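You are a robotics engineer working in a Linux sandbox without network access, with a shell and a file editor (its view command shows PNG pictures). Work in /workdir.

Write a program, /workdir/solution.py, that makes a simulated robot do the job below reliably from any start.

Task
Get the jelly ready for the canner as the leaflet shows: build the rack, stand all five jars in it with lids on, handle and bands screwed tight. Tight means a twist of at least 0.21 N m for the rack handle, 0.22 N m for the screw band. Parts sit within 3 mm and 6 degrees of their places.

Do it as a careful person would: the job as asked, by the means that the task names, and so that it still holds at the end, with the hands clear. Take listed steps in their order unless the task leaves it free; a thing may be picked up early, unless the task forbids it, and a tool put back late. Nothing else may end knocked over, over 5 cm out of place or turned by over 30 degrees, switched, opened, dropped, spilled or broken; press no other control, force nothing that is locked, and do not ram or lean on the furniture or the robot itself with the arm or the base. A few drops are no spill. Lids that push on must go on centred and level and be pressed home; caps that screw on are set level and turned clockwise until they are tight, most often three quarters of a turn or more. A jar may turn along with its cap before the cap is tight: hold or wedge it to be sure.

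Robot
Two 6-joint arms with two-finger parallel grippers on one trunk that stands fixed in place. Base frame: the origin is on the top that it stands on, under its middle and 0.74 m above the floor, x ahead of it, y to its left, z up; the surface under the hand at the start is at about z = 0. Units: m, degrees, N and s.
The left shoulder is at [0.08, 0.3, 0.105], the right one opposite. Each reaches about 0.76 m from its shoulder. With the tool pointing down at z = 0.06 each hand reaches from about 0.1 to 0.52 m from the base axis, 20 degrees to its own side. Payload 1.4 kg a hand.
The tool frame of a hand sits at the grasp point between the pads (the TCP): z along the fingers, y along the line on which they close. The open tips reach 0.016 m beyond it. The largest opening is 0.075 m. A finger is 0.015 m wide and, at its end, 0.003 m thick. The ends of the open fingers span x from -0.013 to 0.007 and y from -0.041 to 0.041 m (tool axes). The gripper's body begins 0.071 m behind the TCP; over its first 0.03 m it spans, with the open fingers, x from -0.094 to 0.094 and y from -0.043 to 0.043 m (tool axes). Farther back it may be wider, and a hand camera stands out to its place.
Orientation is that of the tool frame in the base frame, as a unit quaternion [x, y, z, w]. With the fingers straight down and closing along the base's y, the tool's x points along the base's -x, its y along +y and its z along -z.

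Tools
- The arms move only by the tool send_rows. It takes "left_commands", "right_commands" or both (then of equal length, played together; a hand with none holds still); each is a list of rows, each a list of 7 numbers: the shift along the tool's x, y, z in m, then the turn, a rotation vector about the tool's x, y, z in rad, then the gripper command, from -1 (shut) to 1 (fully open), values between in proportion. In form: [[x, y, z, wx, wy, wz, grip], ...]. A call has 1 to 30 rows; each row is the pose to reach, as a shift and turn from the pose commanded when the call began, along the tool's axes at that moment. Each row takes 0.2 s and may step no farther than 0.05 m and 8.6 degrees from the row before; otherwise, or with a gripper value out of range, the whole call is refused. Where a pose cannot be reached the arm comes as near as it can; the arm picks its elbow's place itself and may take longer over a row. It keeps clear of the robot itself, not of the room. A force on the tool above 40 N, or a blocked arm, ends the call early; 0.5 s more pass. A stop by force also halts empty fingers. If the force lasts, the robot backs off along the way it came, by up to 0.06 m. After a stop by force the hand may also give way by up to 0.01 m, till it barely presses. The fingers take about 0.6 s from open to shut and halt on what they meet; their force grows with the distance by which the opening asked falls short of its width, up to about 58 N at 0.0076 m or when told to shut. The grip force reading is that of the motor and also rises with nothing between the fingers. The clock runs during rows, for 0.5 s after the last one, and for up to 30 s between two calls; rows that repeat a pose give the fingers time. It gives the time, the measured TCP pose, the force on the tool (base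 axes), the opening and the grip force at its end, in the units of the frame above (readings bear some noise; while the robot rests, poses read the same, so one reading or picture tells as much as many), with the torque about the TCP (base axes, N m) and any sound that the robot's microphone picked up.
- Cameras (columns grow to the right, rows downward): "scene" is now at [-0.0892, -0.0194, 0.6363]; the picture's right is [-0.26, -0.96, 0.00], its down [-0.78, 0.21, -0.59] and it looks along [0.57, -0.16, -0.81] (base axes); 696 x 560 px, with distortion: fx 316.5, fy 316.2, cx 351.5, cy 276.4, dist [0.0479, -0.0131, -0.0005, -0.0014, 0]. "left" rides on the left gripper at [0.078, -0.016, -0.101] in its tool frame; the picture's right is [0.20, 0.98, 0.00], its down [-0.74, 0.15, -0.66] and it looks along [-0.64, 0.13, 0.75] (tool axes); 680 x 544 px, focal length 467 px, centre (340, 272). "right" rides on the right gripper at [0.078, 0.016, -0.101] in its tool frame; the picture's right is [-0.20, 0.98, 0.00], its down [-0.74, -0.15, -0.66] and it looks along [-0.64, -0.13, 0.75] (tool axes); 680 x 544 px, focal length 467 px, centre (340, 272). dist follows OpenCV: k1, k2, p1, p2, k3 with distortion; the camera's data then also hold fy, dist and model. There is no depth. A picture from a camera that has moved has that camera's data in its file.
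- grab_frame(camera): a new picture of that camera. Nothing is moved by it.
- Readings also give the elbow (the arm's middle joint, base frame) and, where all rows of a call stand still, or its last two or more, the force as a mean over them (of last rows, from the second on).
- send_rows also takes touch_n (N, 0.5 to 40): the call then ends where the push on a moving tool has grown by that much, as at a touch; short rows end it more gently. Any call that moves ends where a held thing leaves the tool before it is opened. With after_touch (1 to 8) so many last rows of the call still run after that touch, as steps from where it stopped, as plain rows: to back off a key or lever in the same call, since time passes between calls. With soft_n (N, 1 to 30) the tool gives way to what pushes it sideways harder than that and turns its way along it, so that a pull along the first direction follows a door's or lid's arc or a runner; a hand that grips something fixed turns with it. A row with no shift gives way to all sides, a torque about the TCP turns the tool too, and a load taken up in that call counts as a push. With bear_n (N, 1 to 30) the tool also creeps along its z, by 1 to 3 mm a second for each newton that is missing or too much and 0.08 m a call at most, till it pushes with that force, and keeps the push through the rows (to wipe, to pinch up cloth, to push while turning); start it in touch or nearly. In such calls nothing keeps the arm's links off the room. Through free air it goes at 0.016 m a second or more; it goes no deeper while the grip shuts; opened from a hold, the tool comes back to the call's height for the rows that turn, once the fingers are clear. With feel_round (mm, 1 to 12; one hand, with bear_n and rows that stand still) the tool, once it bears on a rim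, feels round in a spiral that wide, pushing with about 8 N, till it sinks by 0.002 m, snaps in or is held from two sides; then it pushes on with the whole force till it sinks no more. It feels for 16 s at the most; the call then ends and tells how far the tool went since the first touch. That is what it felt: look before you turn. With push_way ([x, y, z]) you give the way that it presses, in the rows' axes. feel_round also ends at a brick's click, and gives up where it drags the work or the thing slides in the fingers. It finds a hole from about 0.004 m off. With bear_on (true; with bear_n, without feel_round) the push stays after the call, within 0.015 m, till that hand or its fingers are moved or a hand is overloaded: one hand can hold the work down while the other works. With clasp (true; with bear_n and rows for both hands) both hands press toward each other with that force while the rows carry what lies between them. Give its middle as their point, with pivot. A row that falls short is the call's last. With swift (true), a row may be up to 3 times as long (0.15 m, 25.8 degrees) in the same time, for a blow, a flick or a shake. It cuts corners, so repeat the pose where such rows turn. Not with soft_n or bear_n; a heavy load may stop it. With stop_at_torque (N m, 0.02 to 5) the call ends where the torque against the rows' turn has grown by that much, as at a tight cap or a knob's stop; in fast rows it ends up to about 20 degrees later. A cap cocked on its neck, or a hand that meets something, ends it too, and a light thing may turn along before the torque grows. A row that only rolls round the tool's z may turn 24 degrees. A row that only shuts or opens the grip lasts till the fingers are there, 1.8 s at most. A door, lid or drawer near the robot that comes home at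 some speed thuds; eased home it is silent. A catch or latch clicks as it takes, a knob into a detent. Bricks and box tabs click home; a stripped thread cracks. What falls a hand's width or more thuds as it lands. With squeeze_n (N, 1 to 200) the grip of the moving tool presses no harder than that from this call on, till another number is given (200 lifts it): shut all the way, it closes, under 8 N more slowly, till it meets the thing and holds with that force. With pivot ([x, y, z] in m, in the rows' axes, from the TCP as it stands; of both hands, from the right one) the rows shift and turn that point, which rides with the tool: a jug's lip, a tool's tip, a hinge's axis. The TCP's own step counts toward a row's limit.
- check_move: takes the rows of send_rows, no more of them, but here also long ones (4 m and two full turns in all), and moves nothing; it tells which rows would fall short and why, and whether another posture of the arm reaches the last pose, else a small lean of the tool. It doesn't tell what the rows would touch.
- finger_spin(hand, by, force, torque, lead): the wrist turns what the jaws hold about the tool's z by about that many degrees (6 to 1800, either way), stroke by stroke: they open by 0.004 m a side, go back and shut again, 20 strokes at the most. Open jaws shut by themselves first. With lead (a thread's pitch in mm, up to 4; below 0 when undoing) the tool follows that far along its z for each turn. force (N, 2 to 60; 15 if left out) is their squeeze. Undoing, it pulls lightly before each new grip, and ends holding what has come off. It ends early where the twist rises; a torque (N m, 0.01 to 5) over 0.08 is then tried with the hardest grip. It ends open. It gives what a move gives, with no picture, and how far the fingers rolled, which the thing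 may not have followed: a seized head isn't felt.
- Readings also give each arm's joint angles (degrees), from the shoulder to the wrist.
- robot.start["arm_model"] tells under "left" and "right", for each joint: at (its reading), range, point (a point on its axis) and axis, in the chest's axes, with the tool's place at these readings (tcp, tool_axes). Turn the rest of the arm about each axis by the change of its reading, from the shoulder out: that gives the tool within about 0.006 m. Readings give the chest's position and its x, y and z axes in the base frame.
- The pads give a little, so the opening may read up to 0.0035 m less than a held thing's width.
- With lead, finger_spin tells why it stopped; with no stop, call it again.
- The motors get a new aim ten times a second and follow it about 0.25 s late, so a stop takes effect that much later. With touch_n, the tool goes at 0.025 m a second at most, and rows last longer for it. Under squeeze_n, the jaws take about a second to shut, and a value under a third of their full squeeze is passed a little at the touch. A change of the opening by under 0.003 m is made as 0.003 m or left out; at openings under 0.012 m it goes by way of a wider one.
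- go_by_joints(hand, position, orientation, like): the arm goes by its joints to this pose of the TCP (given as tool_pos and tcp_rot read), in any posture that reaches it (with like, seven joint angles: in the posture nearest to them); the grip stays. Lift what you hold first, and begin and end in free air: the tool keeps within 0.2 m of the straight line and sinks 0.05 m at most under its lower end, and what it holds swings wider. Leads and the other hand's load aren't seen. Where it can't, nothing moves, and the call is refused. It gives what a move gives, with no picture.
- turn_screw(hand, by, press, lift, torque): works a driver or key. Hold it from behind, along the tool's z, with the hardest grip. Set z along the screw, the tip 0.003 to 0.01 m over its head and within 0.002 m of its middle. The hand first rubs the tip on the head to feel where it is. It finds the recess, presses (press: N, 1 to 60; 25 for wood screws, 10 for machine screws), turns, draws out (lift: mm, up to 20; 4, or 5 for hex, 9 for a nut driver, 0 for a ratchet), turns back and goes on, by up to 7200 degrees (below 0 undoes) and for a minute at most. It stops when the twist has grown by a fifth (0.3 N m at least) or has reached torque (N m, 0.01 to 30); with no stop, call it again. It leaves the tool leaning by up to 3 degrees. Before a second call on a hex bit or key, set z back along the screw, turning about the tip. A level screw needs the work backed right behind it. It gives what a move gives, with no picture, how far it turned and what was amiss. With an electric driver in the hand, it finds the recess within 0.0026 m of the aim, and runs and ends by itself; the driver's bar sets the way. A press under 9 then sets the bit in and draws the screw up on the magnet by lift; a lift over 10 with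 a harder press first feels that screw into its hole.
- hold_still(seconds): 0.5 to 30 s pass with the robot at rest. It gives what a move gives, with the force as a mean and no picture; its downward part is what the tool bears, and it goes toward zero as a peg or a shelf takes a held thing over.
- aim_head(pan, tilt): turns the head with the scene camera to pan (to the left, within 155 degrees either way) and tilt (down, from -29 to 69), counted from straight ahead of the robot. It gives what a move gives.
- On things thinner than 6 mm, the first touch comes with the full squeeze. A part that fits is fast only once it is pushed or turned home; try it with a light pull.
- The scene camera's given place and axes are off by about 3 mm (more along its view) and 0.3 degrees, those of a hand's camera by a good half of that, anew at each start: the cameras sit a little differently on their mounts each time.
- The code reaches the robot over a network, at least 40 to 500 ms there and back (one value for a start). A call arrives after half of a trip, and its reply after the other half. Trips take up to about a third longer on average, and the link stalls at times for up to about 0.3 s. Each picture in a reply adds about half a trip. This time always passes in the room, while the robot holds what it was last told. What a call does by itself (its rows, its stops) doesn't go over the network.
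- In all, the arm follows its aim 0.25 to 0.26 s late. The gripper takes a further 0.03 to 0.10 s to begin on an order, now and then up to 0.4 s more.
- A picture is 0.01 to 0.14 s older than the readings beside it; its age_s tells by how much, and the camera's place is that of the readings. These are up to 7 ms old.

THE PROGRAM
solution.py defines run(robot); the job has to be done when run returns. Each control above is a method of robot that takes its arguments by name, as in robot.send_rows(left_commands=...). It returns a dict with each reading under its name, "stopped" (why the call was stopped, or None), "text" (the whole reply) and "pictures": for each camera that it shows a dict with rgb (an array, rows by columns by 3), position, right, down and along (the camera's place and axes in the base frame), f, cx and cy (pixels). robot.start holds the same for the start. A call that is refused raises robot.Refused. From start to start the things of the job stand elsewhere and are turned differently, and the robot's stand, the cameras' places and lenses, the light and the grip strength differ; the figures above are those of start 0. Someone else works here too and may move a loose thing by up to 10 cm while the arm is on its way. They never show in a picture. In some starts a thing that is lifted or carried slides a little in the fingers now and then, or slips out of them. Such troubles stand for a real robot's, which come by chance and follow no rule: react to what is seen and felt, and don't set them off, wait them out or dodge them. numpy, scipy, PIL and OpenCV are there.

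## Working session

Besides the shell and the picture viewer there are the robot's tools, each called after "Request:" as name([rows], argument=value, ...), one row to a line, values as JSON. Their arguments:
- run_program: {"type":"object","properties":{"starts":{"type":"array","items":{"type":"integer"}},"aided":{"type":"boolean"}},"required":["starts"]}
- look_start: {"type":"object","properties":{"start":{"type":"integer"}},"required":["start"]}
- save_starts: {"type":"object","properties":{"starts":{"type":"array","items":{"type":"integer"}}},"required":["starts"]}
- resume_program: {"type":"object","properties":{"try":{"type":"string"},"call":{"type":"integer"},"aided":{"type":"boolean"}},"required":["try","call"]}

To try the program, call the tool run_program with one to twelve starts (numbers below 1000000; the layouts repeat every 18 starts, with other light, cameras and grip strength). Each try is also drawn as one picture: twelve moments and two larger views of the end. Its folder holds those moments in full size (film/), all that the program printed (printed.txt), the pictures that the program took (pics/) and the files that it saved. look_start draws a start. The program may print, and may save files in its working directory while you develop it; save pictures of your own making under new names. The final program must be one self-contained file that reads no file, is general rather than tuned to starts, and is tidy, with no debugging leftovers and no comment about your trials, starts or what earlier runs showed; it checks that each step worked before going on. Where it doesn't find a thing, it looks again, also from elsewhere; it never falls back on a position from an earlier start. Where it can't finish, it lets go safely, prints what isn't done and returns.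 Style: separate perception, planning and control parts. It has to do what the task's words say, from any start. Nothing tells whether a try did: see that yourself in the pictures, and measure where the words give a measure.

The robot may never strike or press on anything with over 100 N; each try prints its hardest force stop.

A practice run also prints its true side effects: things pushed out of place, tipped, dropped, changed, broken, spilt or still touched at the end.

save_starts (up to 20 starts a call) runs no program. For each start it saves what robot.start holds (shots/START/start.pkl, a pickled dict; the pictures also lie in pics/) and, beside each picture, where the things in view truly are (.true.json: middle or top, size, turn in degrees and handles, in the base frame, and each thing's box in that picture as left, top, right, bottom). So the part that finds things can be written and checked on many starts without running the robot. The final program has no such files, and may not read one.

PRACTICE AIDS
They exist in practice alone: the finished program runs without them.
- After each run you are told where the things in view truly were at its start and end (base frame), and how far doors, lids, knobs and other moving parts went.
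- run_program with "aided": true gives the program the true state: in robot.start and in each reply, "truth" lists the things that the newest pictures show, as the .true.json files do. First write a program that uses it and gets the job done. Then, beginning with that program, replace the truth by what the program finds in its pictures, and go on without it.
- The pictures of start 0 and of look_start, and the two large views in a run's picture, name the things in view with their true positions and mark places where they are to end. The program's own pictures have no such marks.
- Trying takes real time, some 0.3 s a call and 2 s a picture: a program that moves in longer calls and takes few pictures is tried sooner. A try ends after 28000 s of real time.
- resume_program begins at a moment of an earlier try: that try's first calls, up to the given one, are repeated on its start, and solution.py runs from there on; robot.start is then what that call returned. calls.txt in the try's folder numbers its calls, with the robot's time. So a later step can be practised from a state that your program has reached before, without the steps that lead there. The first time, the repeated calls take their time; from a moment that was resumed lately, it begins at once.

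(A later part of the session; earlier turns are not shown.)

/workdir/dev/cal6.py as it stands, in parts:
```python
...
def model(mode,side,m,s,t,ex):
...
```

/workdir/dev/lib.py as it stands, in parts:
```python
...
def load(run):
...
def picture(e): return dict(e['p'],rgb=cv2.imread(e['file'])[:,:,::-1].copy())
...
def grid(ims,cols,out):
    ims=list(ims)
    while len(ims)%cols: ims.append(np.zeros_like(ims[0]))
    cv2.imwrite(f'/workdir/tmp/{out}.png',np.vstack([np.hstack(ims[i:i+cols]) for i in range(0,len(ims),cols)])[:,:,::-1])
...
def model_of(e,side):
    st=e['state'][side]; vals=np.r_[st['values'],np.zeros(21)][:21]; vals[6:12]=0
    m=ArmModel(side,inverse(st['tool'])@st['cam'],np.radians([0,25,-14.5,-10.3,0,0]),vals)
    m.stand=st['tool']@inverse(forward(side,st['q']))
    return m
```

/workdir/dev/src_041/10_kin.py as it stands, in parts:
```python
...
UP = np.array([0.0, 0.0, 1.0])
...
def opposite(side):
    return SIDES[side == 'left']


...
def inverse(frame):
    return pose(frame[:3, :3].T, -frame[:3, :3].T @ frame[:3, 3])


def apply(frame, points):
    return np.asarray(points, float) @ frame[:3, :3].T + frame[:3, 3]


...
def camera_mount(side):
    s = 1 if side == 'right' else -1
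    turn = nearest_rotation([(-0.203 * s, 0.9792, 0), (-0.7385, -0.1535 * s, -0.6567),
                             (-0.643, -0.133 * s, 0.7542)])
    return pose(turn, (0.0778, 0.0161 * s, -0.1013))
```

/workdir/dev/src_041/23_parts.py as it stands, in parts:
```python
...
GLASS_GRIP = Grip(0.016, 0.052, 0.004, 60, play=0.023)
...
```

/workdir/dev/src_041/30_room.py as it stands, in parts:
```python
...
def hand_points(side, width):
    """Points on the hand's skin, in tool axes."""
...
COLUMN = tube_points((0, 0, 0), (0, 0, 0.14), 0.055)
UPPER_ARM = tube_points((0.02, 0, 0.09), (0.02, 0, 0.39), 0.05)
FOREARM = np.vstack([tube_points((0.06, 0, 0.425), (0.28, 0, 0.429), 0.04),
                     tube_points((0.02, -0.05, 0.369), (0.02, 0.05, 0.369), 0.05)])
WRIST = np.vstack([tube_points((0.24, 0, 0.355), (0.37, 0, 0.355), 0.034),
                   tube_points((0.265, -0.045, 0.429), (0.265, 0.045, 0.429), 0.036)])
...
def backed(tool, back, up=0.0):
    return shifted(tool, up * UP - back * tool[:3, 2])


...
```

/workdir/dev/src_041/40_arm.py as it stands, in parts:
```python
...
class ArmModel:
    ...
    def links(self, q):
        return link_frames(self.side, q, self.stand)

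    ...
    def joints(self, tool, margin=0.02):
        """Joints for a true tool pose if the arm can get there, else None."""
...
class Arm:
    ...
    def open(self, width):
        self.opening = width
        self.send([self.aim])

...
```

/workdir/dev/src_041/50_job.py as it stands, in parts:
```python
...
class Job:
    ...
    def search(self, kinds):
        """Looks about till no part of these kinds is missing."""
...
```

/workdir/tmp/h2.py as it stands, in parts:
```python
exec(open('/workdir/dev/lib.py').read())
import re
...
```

```bash
cd /workdir && f(){ awk -v a=$2 -v b=$3 '$1>=a && $1<=b' runs/041_start$1/notes.txt | tr -s ' ' | cut -c1-150; echo; }; f 107 2086 2200 | grep -v wring; f 108 2238 2292;  f 110 1345 1382; f 104 2527 2544; f 102 1539 1563; f 104 2150 2160; grep -h ASTRAY runs/041*/notes.txt | wc -l; cat dev/src/30_room.py
```

```text
 2087 #1190 p244 LIFT right lean=-10 q=[6.7 18.4 7.0 -23.3 -9.8 77.5] (200,60,80.0 t50)
 2087 #1190 p244 go legs=[15] (383,-196,103.7 t170)
 2091 #1192 p245 locate sealed jar fit=0.73 (383,-189,9.1 t0) moved=(1.5 0.4 3.1|-0.4 -0.1 0.0) T[jel -1,-1 z6 y95 t0]
 2096 #1194 p245 shut width=48.10 miss=(-0.1 0.0 0.6|-0.0 -0.1 0.2) moved=(-0.2 0.0 -0.4|-0.2 0.1 -0.3)
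 2098 #1195 p245 go legs=[4, 4, 15, 21] (227,16,124.2 t133)
 2107 #1200 p246 in hand sealed jar fit=0.74 moved=(0.2 0.1 0.9|-0.1 -0.3 -0.0)
 2107 #1200 p246 go legs=[122, 5] (176,101,109.6 t110)
 2119 #1203 p246 ASTRAY by=[3.0 1.3 -2.1 1.3 -0.3 -0.2]
 2121 #1206 p247 carried fit=0.68 moved=(1.4 -1.7 -3.7|-0.1 0.4 0.4)
 2122 #1208 p248 carried fit=0.68 moved=(-0.2 -0.2 0.4|0.0 -0.1 -0.1)
 2126 #1211 p248 shut width=0.00 miss=(-22.6 72.2 41.2|-0.4 -0.5 3.9) moved=(-0.4 -0.1 0.5|-0.1 -0.1 -0.1)
 2126 #1211 p248 SETBACK the fingers missed the sealed jar close_on:2097 < hold_glass:2616 < tighten_band:2591 < attempt:2662
 2127 #1212 p248 go legs=[12, 111] (-69,620,205.3 t160)
 2129 #1213 p248 ASTRAY by=[-6.5 13.0 2.3 -13.9 -6.0 -2.8]
 2142 #1218 p248 go legs=[36, 11, 14] (269,-332,101.8 t178)
 2151 #1222 p249 in hand sealed jar fit=0.76 moved=(-0.0 -0.0 -0.1|0.2 -0.1 0.0)
 2155 #1224 p249 set down (268,-332,9.1 t0) T[jel +4,-2 z8 y156 t0]
 2160 #1228 p249 go legs=[66] (-69,-620,205.3 t160)
 2165 #1230 p250 HOP sealed jar right grip0 lean10 from (265,-331,8.0 t0) to 4 (382,-187,6.0 t0) cost 0.9 q[ -9 -13 37 -33 0 1]
 2165 #1230 p250 go legs=[72] (253,-329,135.3 t170)
 2172 #1232 p251 locate sealed jar fit=0.75 (270,-332,9.7 t0) moved=(5.0 -0.4 1.7|-0.0 -0.4 0.0) T[jel -1,-1 z8 y156 t0]
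 2172 #1232 p251 go legs=[4] (263,-330,107.4 t170)
 2175 #1234 p252 locate sealed jar fit=0.74 (270,-332,9.6 t1) moved=(-0.2 -0.6 -0.1|0.0 -0.5 0.0) T[jel -0,-1 z8 y156 t0]
 2180 #1236 p252 shut width=47.90 miss=(-0.3 -0.6 0.1|0.1 0.0 0.0) moved=(-0.0 0.3 -0.4|0.1 0.1 -0.0)
 2182 #1237 p252 go legs=[28] (380,-187,119.7 t167)
 2185 #1239 p253 in hand sealed jar fit=0.67 moved=(-0.4 0.3 0.0|-0.3 -0.5 0.0)
 2185 #1239 p253 rack fit=0.69 moved=(0.2 -1.0 0.7|-0.0 -0.1 0.0)
 2185 #1239 p253 aim miss=(-2.6 -3.3 -0.0|-0.6 1.1 0.0)
 2188 #1241 p254 in hand sealed jar fit=0.68 moved=(0.1 0.0 -0.1|-0.0 0.0 0.0)
 2188 #1241 p254 rack fit=0.73 moved=(1.2 -0.3 0.0|0.2 0.1 0.1)
 2188 #1241 p254 aim miss=(4.0 -0.1 -0.0|-0.1 -0.6 -0.1)
 2191 #1243 p255 in hand sealed jar fit=0.69 moved=(-0.7 -0.2 0.4|0.1 -0.5 -0.0)
 2191 #1243 p255 rack fit=0.75 moved=(-0.0 0.1 -0.3|0.1 0.1 -0.0)
 2191 #1243 p255 aim miss=(-0.1 -0.5 -0.0|0.1 0.4 -0.1)
 2191 #1243 p255 trim n=0 miss=[-0.11 -0.49]
 2196 #1244 p255 lowered sunk=10.10 off=[-1.76 1.13] T[jel -1,-1 z23 y155 t2]
 2198 #1246 p255 slid above=1.06

 2241 #1101 p238 LIFT right lean=-10 q=[-3.3 -6.4 34.6 -26.9 -9.9 82.0] (200,60,80.0 t50)
 2241 #1101 p238 go legs=[5, 34] (287,-247,103.7 t170)
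 2250 #1104 p239 locate sealed jar fit=0.64 (285,-239,8.7 t0) moved=(-1.8 0.8 2.7|0.4 -0.2 -0.0) T[jel +1,-3 z6 y-141 t0]
 2256 #1107 p239 shut width=48.10 miss=(0.4 0.1 0.5|0.1 -0.1 0.2) moved=(0.3 0.1 0.2|-0.1 -0.0 -0.2)
 2259 #1108 p239 go legs=[7, 14, 31] (228,16,124.0 t131)
 2268 #1112 p240 in hand sealed jar fit=0.71 moved=(-0.3 0.3 0.6|-0.3 0.1 -0.1)
 2268 #1112 p240 go legs=[124, 7] (178,103,110.7 t110)
 2282 #1116 p241 carried fit=0.67 moved=(1.0 -0.0 -3.8|-0.1 0.3 0.4)
 2284 #1118 p242 carried fit=0.68 moved=(-0.7 -0.4 0.4|-0.1 0.0 0.1)
 2292 #1121 p242 shut width=0.00 miss=(-15.1 23.9 16.4|-0.6 -0.6 -0.1) moved=(0.9 -0.0 0.1|-0.2 -0.0 0.2)
 2292 #1121 p242 SETBACK the fingers missed the sealed jar close_on:2097 < hold_glass:2616 < tighten_band:2591 < attempt:2662

 1346 #712 p148 LIFT right lean=-10 q=[7.5 18.6 6.8 -23.5 -9.8 79.2] (200,60,80.0 t50)
 1346 #712 p148 go legs=[13] (385,-191,103.7 t170)
 1350 #714 p149 locate sealed jar fit=0.68 (384,-183,7.7 t0) moved=(1.1 1.1 1.7|-0.1 -0.2 -0.0) T[jel -3,-1 z6 y106 t0]
 1354 #716 p149 shut width=47.70 miss=(-1.1 -0.4 -0.1|0.1 -0.1 0.1) moved=(0.3 0.4 -1.0|-0.1 0.2 -0.5)
 1356 #717 p149 go legs=[16, 12, 20] (227,16,124.2 t133)
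 1364 #721 p150 in hand sealed jar fit=0.75 moved=(0.5 0.1 0.2|-0.3 0.1 -0.1)
 1364 #721 p150 go legs=[124, 5] (177,101,112.4 t110)
 1377 #725 p151 carried fit=0.44 moved=(-0.3 -2.8 -6.9|-0.2 -0.1 0.1)
 1379 #727 p152 carried fit=0.68 moved=(-1.1 2.1 1.7|0.1 0.5 0.4)
 1382 #730 p152 shut width=0.00 miss=(-32.5 66.1 38.0|-1.0 0.5 0.6) moved=(-0.4 0.1 2.1|-0.4 -0.2 -0.2)
 1382 #730 p152 SETBACK the fingers missed the sealed jar close_on:2097 < hold_glass:2616 < tighten_band:2591 < attempt:2662

 2527 #1301 p268 rack fit=0.48 moved=(-1.7 -0.3 0.6|0.6 0.1 0.1)
 2527 #1301 p268 racked fit=0.60 moved=(1.4 0.3 2.3|-0.2 0.2 -0.0)
 2527 #1301 p268 SEATED sealed jar place=2 off=(-0.5 -1.3 2.3|0.3 0.0 -0.0) T[jel +4,+1 z6 y-93 t0] T[pla +8,+65 z0 y176 t0]
 2527 #1302 p269 HOP band right grip0 lean-20 from (168,-306,0.0 t0) to 1 (287,-131,62.0 t0) cost 3.3 q[ -7 1 47 -28 -1 3]
 2527 #1302 p269 go legs=[8, 12] (191,-310,72.8 t160)
 2534 #1305 p270 locate band fit=0.61 (169,-306,2.3 t0) moved=(1.3 0.2 2.3|-0.3 0.1 -0.0) T[ban +179,+125 z57 y-98 t0]
 2534 #1305 p270 go legs=[4] (182,-308,47.0 t160)
 2536 #1307 p271 locate band fit=0.67 (169,-305,2.5 t0) moved=(-0.4 0.7 0.2|-0.2 -0.0 -0.0) T[ban +179,+124 z57 y-98 t0]
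 2544 #1310 p271 shut width=0.00 miss=(10.7 -0.8 14.5|0.4 -0.7 -0.2) moved=(-0.3 0.1 0.1|0.0 0.1 0.1)
 2544 #1310 p271 SETBACK the fingers missed the band close_on:2097 < seize:2103 < take:2126 < install:2492 < attempt:2662

 1539 #911 p176 rack fit=0.45 moved=(-0.4 -0.5 -0.6|0.3 0.6 -0.0)
 1539 #911 p176 racked fit=0.65 moved=(0.7 -0.0 0.4|0.4 0.1 -0.0)
 1539 #911 p176 SEATED sealed jar place=2 off=(0.7 -0.0 0.4|0.4 0.1 -0.0) T[jel -2,+2 z6 y-157 t0] T[pla +51,-37 z0 y-90 t0]
 1539 #912 p177 HOP band left grip0 lean-10 from (158,276,8.0 t0) to 1 (323,83,62.0 t0) cost 1.3 q[ 9 -19 56 -29 5 -31]
 1539 #912 p177 go legs=[7, 106] (-69,-620,205.3 t160)
 1554 #915 p177 go legs=[71] (167,284,84.0 t170)
 1560 #917 p178 locate band fit=0.71 (156,277,8.3 t16) moved=(-1.5 0.2 0.3|0.5 -16.1 1.1) T[ban -1,+2 z-2 y-61 t15]
 1560 #917 p178 go legs=[15, 2] (148,280,54.4 t170)
 1563 #919 p178 ASTRAY by=[-1.6 3.4 -5.2 -0.7 -0.3 2.6]

 2150 #1117 p231 rack fit=0.51 moved=(0.3 0.1 0.4|-0.1 -0.5 0.2)
 2150 #1117 p231 racked fit=0.56 moved=(-0.1 0.1 0.8|0.2 -0.1 0.0)
 2150 #1117 p231 SEATED sealed jar place=4 off=(0.2 0.0 0.8|-0.2 -0.1 0.0) T[jel +1,+2 z6 y27 t0] T[pla -43,-49 z0 y176 t0]
 2150 #1118 p232 HOP band right grip0 lean-10 from (83,141,0.0 t0) to 2 (348,-183,62.0 t0) cost 1.8 q[ 78 45 -21 -22 -10 78]
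 2150 #1118 p232 go legs=[7, 25] (94,141,76.0 t170)
 2158 #1121 p233 locate band fit=0.66 (85,140,0.0 t0) moved=(2.6 -1.0 0.0|0.3 0.1 -0.0) T[ban +2,+3 z0 y47 t0]
 2158 #1121 p233 go legs=[5] (92,140,46.4 t170)
 2160 #1122 p233 ASTRAY by=[-0.1 0.7 -4.3 3.5 -0.1 0.0]
 2160 #1122 p233 SETBACK refused: it found no way there; nothing moved call:1840 < reset_aim:1904 < go:2071 < take:2124 < install:2492 < attempt:2662

16
# ---------------------------------------------------------------------------
# Planning: free space and routes through it
# ---------------------------------------------------------------------------

def box_points(low, high, step=0.009):
    """Points on the faces of a box."""
    ticks = [np.linspace(a, b, int(abs(b - a) / step) + 2) for a, b in zip(low, high)]
    points = np.stack(np.meshgrid(*ticks), -1).reshape(-1, 3)
    return points[np.any((points == low) | (points == high), axis=1)]


def tube_points(a, b, radius, step=0.02):
    """Points on the wall of a tube from a to b."""
    middles, ways = along_line(a, b, int(np.linalg.norm(np.subtract(b, a)) / step) + 2)
    across = np.linalg.svd(ways[:1])[2][1:]
    return (middles[:, None] + radius * ring(10)[0][:, :2] @ across).reshape(-1, 3)


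@cache
def hand_points(side, width):
    """Points on the hand's skin, in tool axes."""
    pieces = [box_points(PALM.min(0), PALM.max(0), 0.012),
              apply(camera_mount(side), box_points((-0.0115, -0.0115, -0.023), (0.0115, 0.0115, 0))),
              tube_points((0.08, 0, -0.11), (-0.02, 0, -0.114), 0.007, 0.012),
              tube_points((-0.044, 0, -0.086), (-0.044, 0, -0.2), 0.031), tube_points((-0.08, 0, -0.086), (-0.08, 0, -0.11), 0.018)]
    for z in np.linspace(0.0155, -0.066, 16):
        low, high, thick = (np.interp(-z, -FINGER_LEVELS[:, 0], FINGER_LEVELS[:, k]) for k in (1, 2, 3))
        for y in (width / 2, width / 2 + thick):
            line = np.linspace((low, y, z), (high, y, z), int((high - low) / 0.008) + 2)
            pieces += [line, line * (1, -1, 1)]
    return np.vstack(pieces)


COLUMN = tube_points((0, 0, 0), (0, 0, 0.14), 0.055)
UPPER_ARM = tube_points((0.02, 0, 0.09), (0.02, 0, 0.39), 0.05)
FOREARM = np.vstack([tube_points((0.06, 0, 0.425), (0.28, 0, 0.429), 0.04),
                     tube_points((0.02, -0.05, 0.369), (0.02, 0.05, 0.369), 0.05)])
WRIST = np.vstack([tube_points((0.24, 0, 0.355), (0.37, 0, 0.355), 0.034),
                   tube_points((0.265, -0.045, 0.429), (0.265, 0.045, 0.429), 0.036)])


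CHANCE = np.random.default_rng(0)
LEVERS = np.array([0.35, 0.35, 0.3, 0.22, 0.2, 0.1])    # m that the hand moves for a radian of each joint
REACH_MARKS = np.array([(0, 0, 0.02), (0.1, 0, -0.1), (-0.1, 0.05, -0.06), (-0.1, -0.05, -0.06)])


def travel(a, b):
    """How far the hand's outermost corners move from one pose to another."""
    return np.linalg.norm(apply(a, REACH_MARKS) - apply(b, REACH_MARKS), axis=1).max()


def backed(tool, back, up=0.0):
    return shifted(tool, up * UP - back * tool[:3, 2])


class Room:
    """The height of whatever stands on each spot of the table, with everything grown by several margins."""

    MARGINS = (0.014, 0.008, 0.003, 0.0)
    CELL = 0.002
    CORNER = np.array([-0.5, -0.9])
    SHAPE = np.array([900, 650])

    def __init__(self, columns, bodies=None):
        """A column is a ground outline, a radius round that and a height. Bodies are points on the other arm."""
        self.bodies = None if bodies is None else cKDTree(bodies)
        self.tops = np.empty((len(self.MARGINS), *self.SHAPE), np.float32)
        for top, margin in zip(self.tops, self.MARGINS):
            top[:] = 0.3 * margin
            for outline, radius, height in sorted(columns, key=lambda column: column[2]):
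                cells = np.round((np.reshape(outline, (-1, 3))[:, :2] - self.CORNER) / self.CELL * 8).astype(np.int32)
                level = height + margin * (1 if height > 0.02 else 0.3)
                cv2.fillConvexPoly(top, cells, level, shift=3)
                cv2.polylines(top, [cells[np.r_[:len(cells), 0]]], False, level,
                              max(1, round(2 * (radius + margin) / self.CELL)), shift=3)

    def cells(self, points):
        cells = ((points[..., :2] - self.CORNER) / self.CELL + 0.5).astype(int)
        return np.clip(cells[..., 1], 0, self.SHAPE[0] - 1), np.clip(cells[..., 0], 0, self.SHAPE[1] - 1)

    def crowding(self, points):
        """How many of the margins these points break."""
        rows, columns = self.cells(points)
        broken = int(np.sum(np.any(points[:, 2] <= self.tops[:, rows, columns], axis=1)))
        if self.bodies is not None and broken < len(self.MARGINS):
            nearest = self.bodies.query(points[::2], distance_upper_bound=0.03)[0].min()
            broken = max(broken, int(np.sum(nearest < np.add(self.MARGINS, 0.008))))
        return broken


class Mover:
    """An arm with a certain opening and cargo (a part in tool axes), for asking where it may be."""

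    def __init__(self, model, width, cargo=None, looking=False):
        """If it is looking, the line from its camera to the fingers has to be free, too."""
        self.model, self.side, self.cargo = model, model.side, cargo
        self.points = hand_points(self.side, round(width, 3))
        if looking:
            self.points = np.vstack([self.points, np.linspace(model.mount[:3, 3], (0, 0, 0.03), 21)[1:13]])
        if cargo:
            self.points = np.vstack([self.points, hull_points(cargo.kind, cargo.frame)])

    def body(self, tool, q):
        links = self.model.links(q)
        return np.vstack([apply(tool, self.points), apply(links[2], FOREARM), apply(links[3], WRIST)])

    def crowding(self, tool, room, margin=0.03):
        """How many of the room's margins the arm breaks in this pose, and its joints; infinitely many out of reach."""
        q = self.model.joints(tool, margin)
        return np.inf if q is None else room.crowding(self.body(tool, q)), q

    def cleared(self, tool, room):
        """This pose, or the first one above it that is free if the arm seems to touch something there."""
        poses = (backed(tool, 0, rise) for rise in np.arange(0, 0.06, 0.01))
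        return next((raised for raised in poses if self.crowding(raised, room, -0.1)[0] < len(room.MARGINS)), tool)

    def route(self, start, goal, room):
        """A free way between two poses, as wide of things as may be: the joints at its corners, or None."""
        out = self.cleared(start, room)
        ends = [(end, *self.crowding(end, room, -0.1)) for end in (out, goal)]
        if any(q is None for _, _, q in ends):
            return None
        lowest = min(start[2, 3], goal[2, 3], 0.08) - 0.012
        steepest = self.cargo and max(map(self.tilt, (start, goal)))

        def fits(q):
            tool = self.model.tool(q)
            if tool[2, 3] < lowest or self.cargo and self.tilt(tool) > steepest + sway * self.cargo.kind.tilt:
                return False
            crowding, solved = self.crowding(tool, room, -0.1)
            allowed = max(usual, *(min(tight, 3) - int(travel(tool, end) / 0.03) for end, tight, _ in ends))
            return crowding <= allowed and abs(solved[0] - q[0]) < 0.01 and self.wrist_radius(tool) > 0.04

        limits = JOINT_LOW + self.model.offset + 0.05, JOINT_HIGH + self.model.offset - 0.05
        for usual, sway, tries in ((0, 1, 200), (0, 2.5, 200), (1, 2.5, 250), (2, 3, 1200)):
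            if corners := find_way(ends[0][2], ends[1][2], limits, fits, tries):
                rise = [self.crowding(start, room, -0.1)[1]] if out[2, 3] > start[2, 3] else []
                return rise + straighten(corners, fits)
        return None

    def tilt(self, tool):
        return np.arccos(np.clip((tool @ self.cargo.frame)[2, 2], -1, 1))

    def wrist_radius(self, tool):
        return distance(apply(tool, WRIST_CENTRE), BASES[self.side])


def span(a, b):
    """About how far the hand moves between two joint positions."""
    return np.linalg.norm((b - a) * LEVERS, axis=-1)


def steps(a, b):
    return np.linspace(a, b, int(span(a, b) / 0.008) + 2)[1:]


def is_free(a, b, fits):
    path = steps(a, b)
    return all(fits(path[k]) for k in sorted(range(len(path) - 1), key=lambda k: -(k + 1 & ~k)))


def find_way(start, goal, limits, fits, tries):
    """Grows a tree of free straight moves from either end, toward random aims and each other, till they meet."""
    if is_free(start, goal, fits):
        return [start, goal]
    trees = [[start]], [[goal]]
    for count in range(tries):
        aim = np.clip(start + (goal - start) * CHANCE.uniform(-0.2, 1.2, 6) + CHANCE.normal(0, 0.3, 6), *limits)
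        chains = {}
        for end in (count % 2, 1 - count % 2):
            chain = trees[end][span(np.array([chain[-1] for chain in trees[end]]), aim).argmin()]
            if reached := list(itertools.takewhile(fits, steps(chain[-1], aim))):
                trees[end].extend(chain + [q] for q in reached[::-4])
                chain = chain + reached[-1:]
            chains[end], aim = chain, chain[-1]
        if span(chains[0][-1], chains[1][-1]) < 1e-6:
            return chains[0] + chains[1][-2::-1]
    return None


def straighten(corners, fits):
    """Shortens a way by going, from either end in turn, straight to the farthest point that can be reached."""
    for _ in range(4 if len(corners) > 2 else 0):
        points = [corners[0], *itertools.chain(*(steps(a, b)[::-3][::-1] for a, b in zip(corners, corners[1:])))]
        reached = [0]
        while (here := reached[-1]) < len(points) - 1:
            farther = range(len(points) - 1, here + 1, -1)
            reached.append(next((k for k in farther if is_free(points[here], points[k], fits)), here + 1))
        corners = [points[k] for k in reached[::-1]]
    return corners
```

```bash
cd /workdir && cat > tmp/v2.py <<'EOF'
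exec(open('/workdir/dev/lib.py').read())
ims=[]
for a in sys.argv[2:]:
    r,n=a.split(':'); log,P=load(f'{sys.argv[1]}_start{r}'); im=cv2.resize(picture(P[int(n)])['rgb'],(476,381),interpolation=cv2.INTER_AREA); cv2.putText(im,a,(5,20),0,.7,(255,255,0),2); ims.append(im)
grid(ims,3 if len(ims)!=4 else 2,'o')
EOF
python3 tmp/v2.py 041 107:248 108:242 110:152 102:179 104:233 104:271
```

```text
(no output)
```

View /workdir/tmp/o.png

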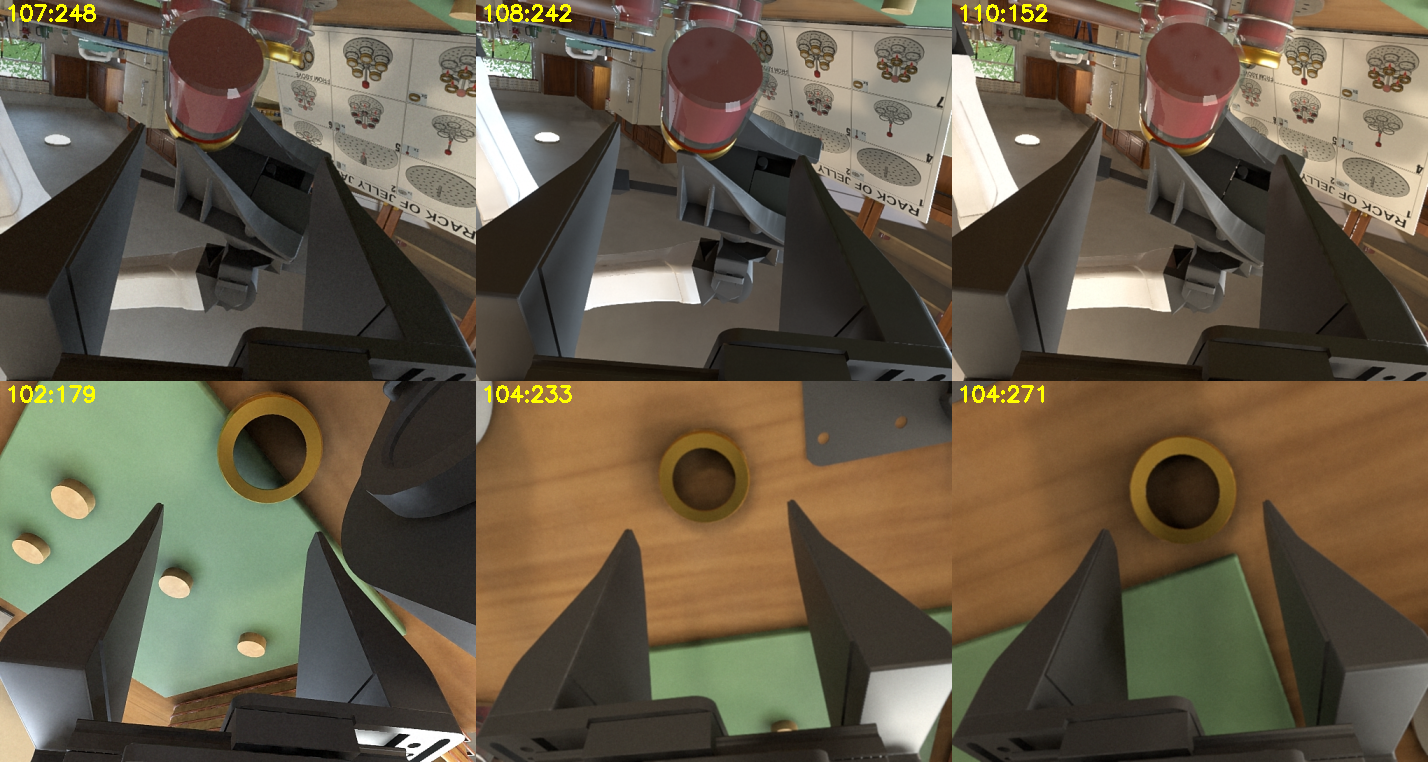

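```bash
cd /workdir && cat > tmp/mt.py <<'EOF'
exec(open('/workdir/dev/lib.py').read())
import re
def pieces(side,tool,q,width,model):
    L=model.links(q); H=hand_points(side,round(width,3)); cam=np.linalg.norm(H-camera_mount(side)[:3,3],axis=1)<.03
    fing=(H[:,2]>-.068)&~cam; motor=(H[:,2]<-.086)&(H[:,0]<-.012)&~cam
    return dict(fing=apply(tool,H[fing]),cam=apply(tool,H[cam]),motor=apply(tool,H[motor]),palm=apply(tool,H[~fing&~cam&~motor]),wrist=apply(L[3],WRIST),fore=apply(L[2],FOREARM))
if __name__=='__main__':
  for d in sorted(glob.glob('/workdir/runs/041*')):
    L=open(d+'/notes.txt').read().split('\n')
    if not any(' LIFT ' in l for l in L): continue
    log,P=load(d.split('/')[-1]); want=False
    for i,l in enumerate(L):
        if ' LIFT ' in l: m=re.search(r'LIFT (\w+) lean=(\S+) .*(\(.*\))',l); want=True
        if want and ' shut ' in l and ' carried ' in L[i-1]:
            want=False; n=int(re.search(r' p(\d+) ',l)[1]); e=P[n]; side=m[1]; oth=opposite(side); miss=[float(x) for x in re.findall(r'-?[\d.]+',l.split('miss=')[1])[:3]]
            a=e['state'][side]; b=e['state'][oth]; ma,mb=model_of(e,side),model_of(e,oth)
            jar=a['tool']@a['cargo'][1]; goal=backed(b['tool'],0); goal[:3,3]=apply(jar,GLASS_GRIP.height*UP)-GLASS_GRIP.depth*b['tool'][:3,2]
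            qb=mb.joints(goal,-1); A=pieces(side,a['tool'],a['q'],.049,ma); B=pieces(oth,goal,qb,.075,mb)
            D=sorted((cKDTree(A[x]).query(B[y])[0].min()*1e3,x,y) for x in A for y in B)
            own=cKDTree(np.vstack([apply(mb.links(qb)[0],COLUMN),apply(mb.links(qb)[1],UPPER_ARM)])).query(np.vstack([B[k] for k in('cam','palm','motor')]))[0].min()*1e3
            rel=inverse(a['tool'])@goal
            print(d[-3:],n,side[0],m[2],m[3],'miss %3.0f'%np.linalg.norm(miss),'q5 %4.0f'%np.degrees(a['q'][5]),'own %.0f'%own,'holder z in twister',rel[:3,2].round(1),' '.join('%s-%s %.0f'%(x,y,v) for v,x,y in D[:4]))
EOF
python3 tmp/mt.py
```

```text
102 124 l 10 (200,120,80.0 t50) miss   1 q5    6 own 199 holder z in twister [-0.2  0.9 -0.5] fing-fing 33 fing-palm 81 fing-motor 90 palm-fing 90
102 147 l -10 (160,60,80.0 t50) miss   1 q5  -17 own 144 holder z in twister [-0.3  0.8 -0.6] fing-fing 29 fing-palm 82 fing-motor 91 palm-fing 96
102 171 r 10 (200,-120,80.0 t50) miss   2 q5  -34 own 198 holder z in twister [ 0.2 -0.8 -0.5] fing-fing 30 fing-palm 78 fing-motor 91 palm-fing 94
102 217 l 10 (200,120,80.0 t50) miss   2 q5   -3 own 199 holder z in twister [-0.4  0.8 -0.4] fing-fing 30 fing-palm 80 cam-fing 89 fing-motor 90
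102 248 l -20 (160,60,140.0 t50) miss   0 q5   80 own 138 holder z in twister [ 0.7 -0.5 -0.5] fing-fing 30 fing-palm 59 palm-fing 64 fing-motor 78
104 160 r 0 (200,-120,80.0 t50) miss   1 q5  -35 own 197 holder z in twister [ 0.3 -0.8 -0.5] fing-fing 30 fing-palm 72 palm-fing 78 fing-motor 88
104 193 r -20 (160,-60,110.0 t50) miss   2 q5  -14 own 153 holder z in twister [ 0.4 -0.8 -0.4] fing-fing 32 palm-fing 58 fing-palm 63 palm-palm 83
104 227 r 10 (200,-60,80.0 t50) miss   1 q5    2 own 154 holder z in twister [ 0.  -0.9 -0.5] fing-fing 34 fing-palm 80 palm-fing 90 fing-motor 90
104 261 r -20 (200,-0,140.0 t50) miss   1 q5 -109 own 100 holder z in twister [ 0.5  0.6 -0.6] fing-fing 33 palm-fing 68 fing-palm 71 palm-palm 94
104 290 l -20 (160,60,80.0 t50) miss   1 q5    2 own 146 holder z in twister [-0.   0.8 -0.5] fing-fing 30 fing-palm 81 palm-fing 90 fing-motor 91
105 166 l 10 (160,60,80.0 t50) miss   1 q5  -34 own 142 holder z in twister [-0.3  0.8 -0.5] fing-fing 31 fing-palm 81 fing-motor 90 palm-fing 92
106 139 l -10 (200,-60,80.0 t50) miss  11 q5  -12 own 60 holder z in twister [-0.1  0.9 -0.5] fing-fing 31 fing-palm 80 fing-motor 90 palm-fing 90
106 163 l 0 (200,-0,80.0 t50) miss   1 q5  -31 own 104 holder z in twister [-0.4  0.8 -0.5] fing-fing 29 fing-palm 81 fing-motor 89 palm-fing 92
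106 188 l 0 (200,-0,80.0 t50) miss   4 q5  -22 own 109 holder z in twister [-0.2  0.8 -0.5] fing-fing 32 fing-palm 81 fing-motor 89 palm-fing 93
106 219 l 0 (200,0,80.0 t50) miss   1 q5  -30 own 109 holder z in twister [-0.4  0.8 -0.5] fing-fing 29 fing-palm 81 fing-motor 89 palm-fing 92
106 245 l 30 (200,60,80.0 t50) miss   1 q5  -46 own 153 holder z in twister [-0.5  0.8 -0.3] fing-fing 29 cam-fing 61 palm-fing 71 fing-palm 74
107 202 r 10 (200,-120,80.0 t50) miss   1 q5  -34 own 199 holder z in twister [ 0.2 -0.8 -0.5] fing-fing 31 fing-palm 76 fing-motor 90 palm-fing 91
107 224 r 10 (200,-120,80.0 t50) miss   2 q5  -34 own 199 holder z in twister [ 0.2 -0.8 -0.5] fing-fing 30 fing-palm 77 fing-motor 90 palm-fing 91
107 248 r -10 (200,60,80.0 t50) miss  86 q5   -8 own 57 holder z in twister [ 0.3 -0.8 -0.4] fing-fing 30 fing-palm 67 palm-fing 69 fing-motor 86
107 260 r -20 (200,0,140.0 t50) miss   2 q5 -107 own 100 holder z in twister [ 0.5  0.6 -0.6] fing-fing 32 palm-fing 68 fing-palm 71 palm-palm 93
107 285 r -20 (200,-0,140.0 t50) miss   2 q5 -107 own 101 holder z in twister [ 0.5  0.7 -0.6] fing-fing 34 palm-fing 69 fing-palm 71 palm-palm 94
107 308 r 30 (200,-60,80.0 t50) miss   3 q5   15 own 154 holder z in twister [-0.  -0.8 -0.6] fing-fing 33 fing-palm 81 palm-fing 91 fing-motor 91
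108 172 r 0 (200,-0,80.0 t50) miss   2 q5  -15 own 108 holder z in twister [ 0.4 -0.8 -0.5] fing-fing 27 fing-palm 68 palm-fing 74 fing-motor 86
108 194 r 0 (200,-0,80.0 t50) miss   1 q5  -15 own 104 holder z in twister [ 0.4 -0.8 -0.5] fing-fing 29 fing-palm 69 palm-fing 76 fing-motor 86
108 218 r 0 (200,0,80.0 t50) miss   1 q5  -15 own 106 holder z in twister [ 0.4 -0.8 -0.5] fing-fing 28 fing-palm 69 palm-fing 75 fing-motor 86
108 242 r -10 (200,60,80.0 t50) miss  33 q5   -6 own 52 holder z in twister [ 0.2 -0.8 -0.5] fing-fing 34 fing-palm 75 palm-fing 76 fing-motor 91
108 252 r -20 (160,-60,140.0 t50) miss   3 q5 -111 own 133 holder z in twister [ 0.4  0.7 -0.6] fing-fing 37 palm-fing 80 fing-palm 84 fing-motor 101
108 293 r 0 (200,-0,80.0 t50) miss   2 q5  -15 own 108 holder z in twister [ 0.4 -0.8 -0.5] fing-fing 28 fing-palm 68 palm-fing 75 fing-motor 86
109 145 l 0 (200,60,80.0 t50) miss   4 q5   -6 own 161 holder z in twister [-0.2  0.9 -0.5] fing-fing 32 fing-palm 80 fing-motor 89 palm-fing 91
109 185 l 0 (200,60,80.0 t50) miss   1 q5  -15 own 155 holder z in twister [-0.3  0.8 -0.5] fing-fing 32 fing-palm 83 fing-motor 91 palm-fing 96
109 208 l 10 (200,60,80.0 t50) miss   1 q5  -18 own 158 holder z in twister [-0.2  0.8 -0.5] fing-fing 35 fing-palm 81 fing-motor 89 palm-fing 90
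109 231 l 0 (200,60,80.0 t50) miss   1 q5   -6 own 157 holder z in twister [-0.2  0.8 -0.5] fing-fing 33 fing-palm 82 fing-motor 90 palm-fing 93
110 129 r 0 (200,-120,80.0 t50) miss   2 q5  -29 own 200 holder z in twister [ 0.2 -0.9 -0.5] fing-fing 32 fing-palm 76 palm-fing 83 fing-motor 90
110 152 r -10 (200,60,80.0 t50) miss  83 q5  -11 own 59 holder z in twister [ 0.4 -0.8 -0.4] fing-fing 30 fing-palm 64 palm-fing 65 fing-motor 84
110 162 r -20 (200,-0,140.0 t50) miss   1 q5 -111 own 100 holder z in twister [ 0.5  0.6 -0.6] fing-fing 35 palm-fing 70 fing-palm 73 palm-palm 95
110 191 r -20 (160,-60,140.0 t50) miss   1 q5  -94 own 138 holder z in twister [ 0.5  0.6 -0.5] fing-fing 34 palm-fing 68 fing-palm 71 palm-palm 93
110 216 r 10 (200,-60,80.0 t50) miss   2 q5    1 own 157 holder z in twister [ 0.  -0.9 -0.5] fing-fing 34 fing-palm 79 palm-fing 89 fing-motor 89
110 242 r 40 (200,-60,80.0 t50) miss   1 q5   32 own 158 holder z in twister [-0.2 -0.9 -0.5] fing-fing 34 palm-fing 76 fing-palm 79 fing-motor 90
```

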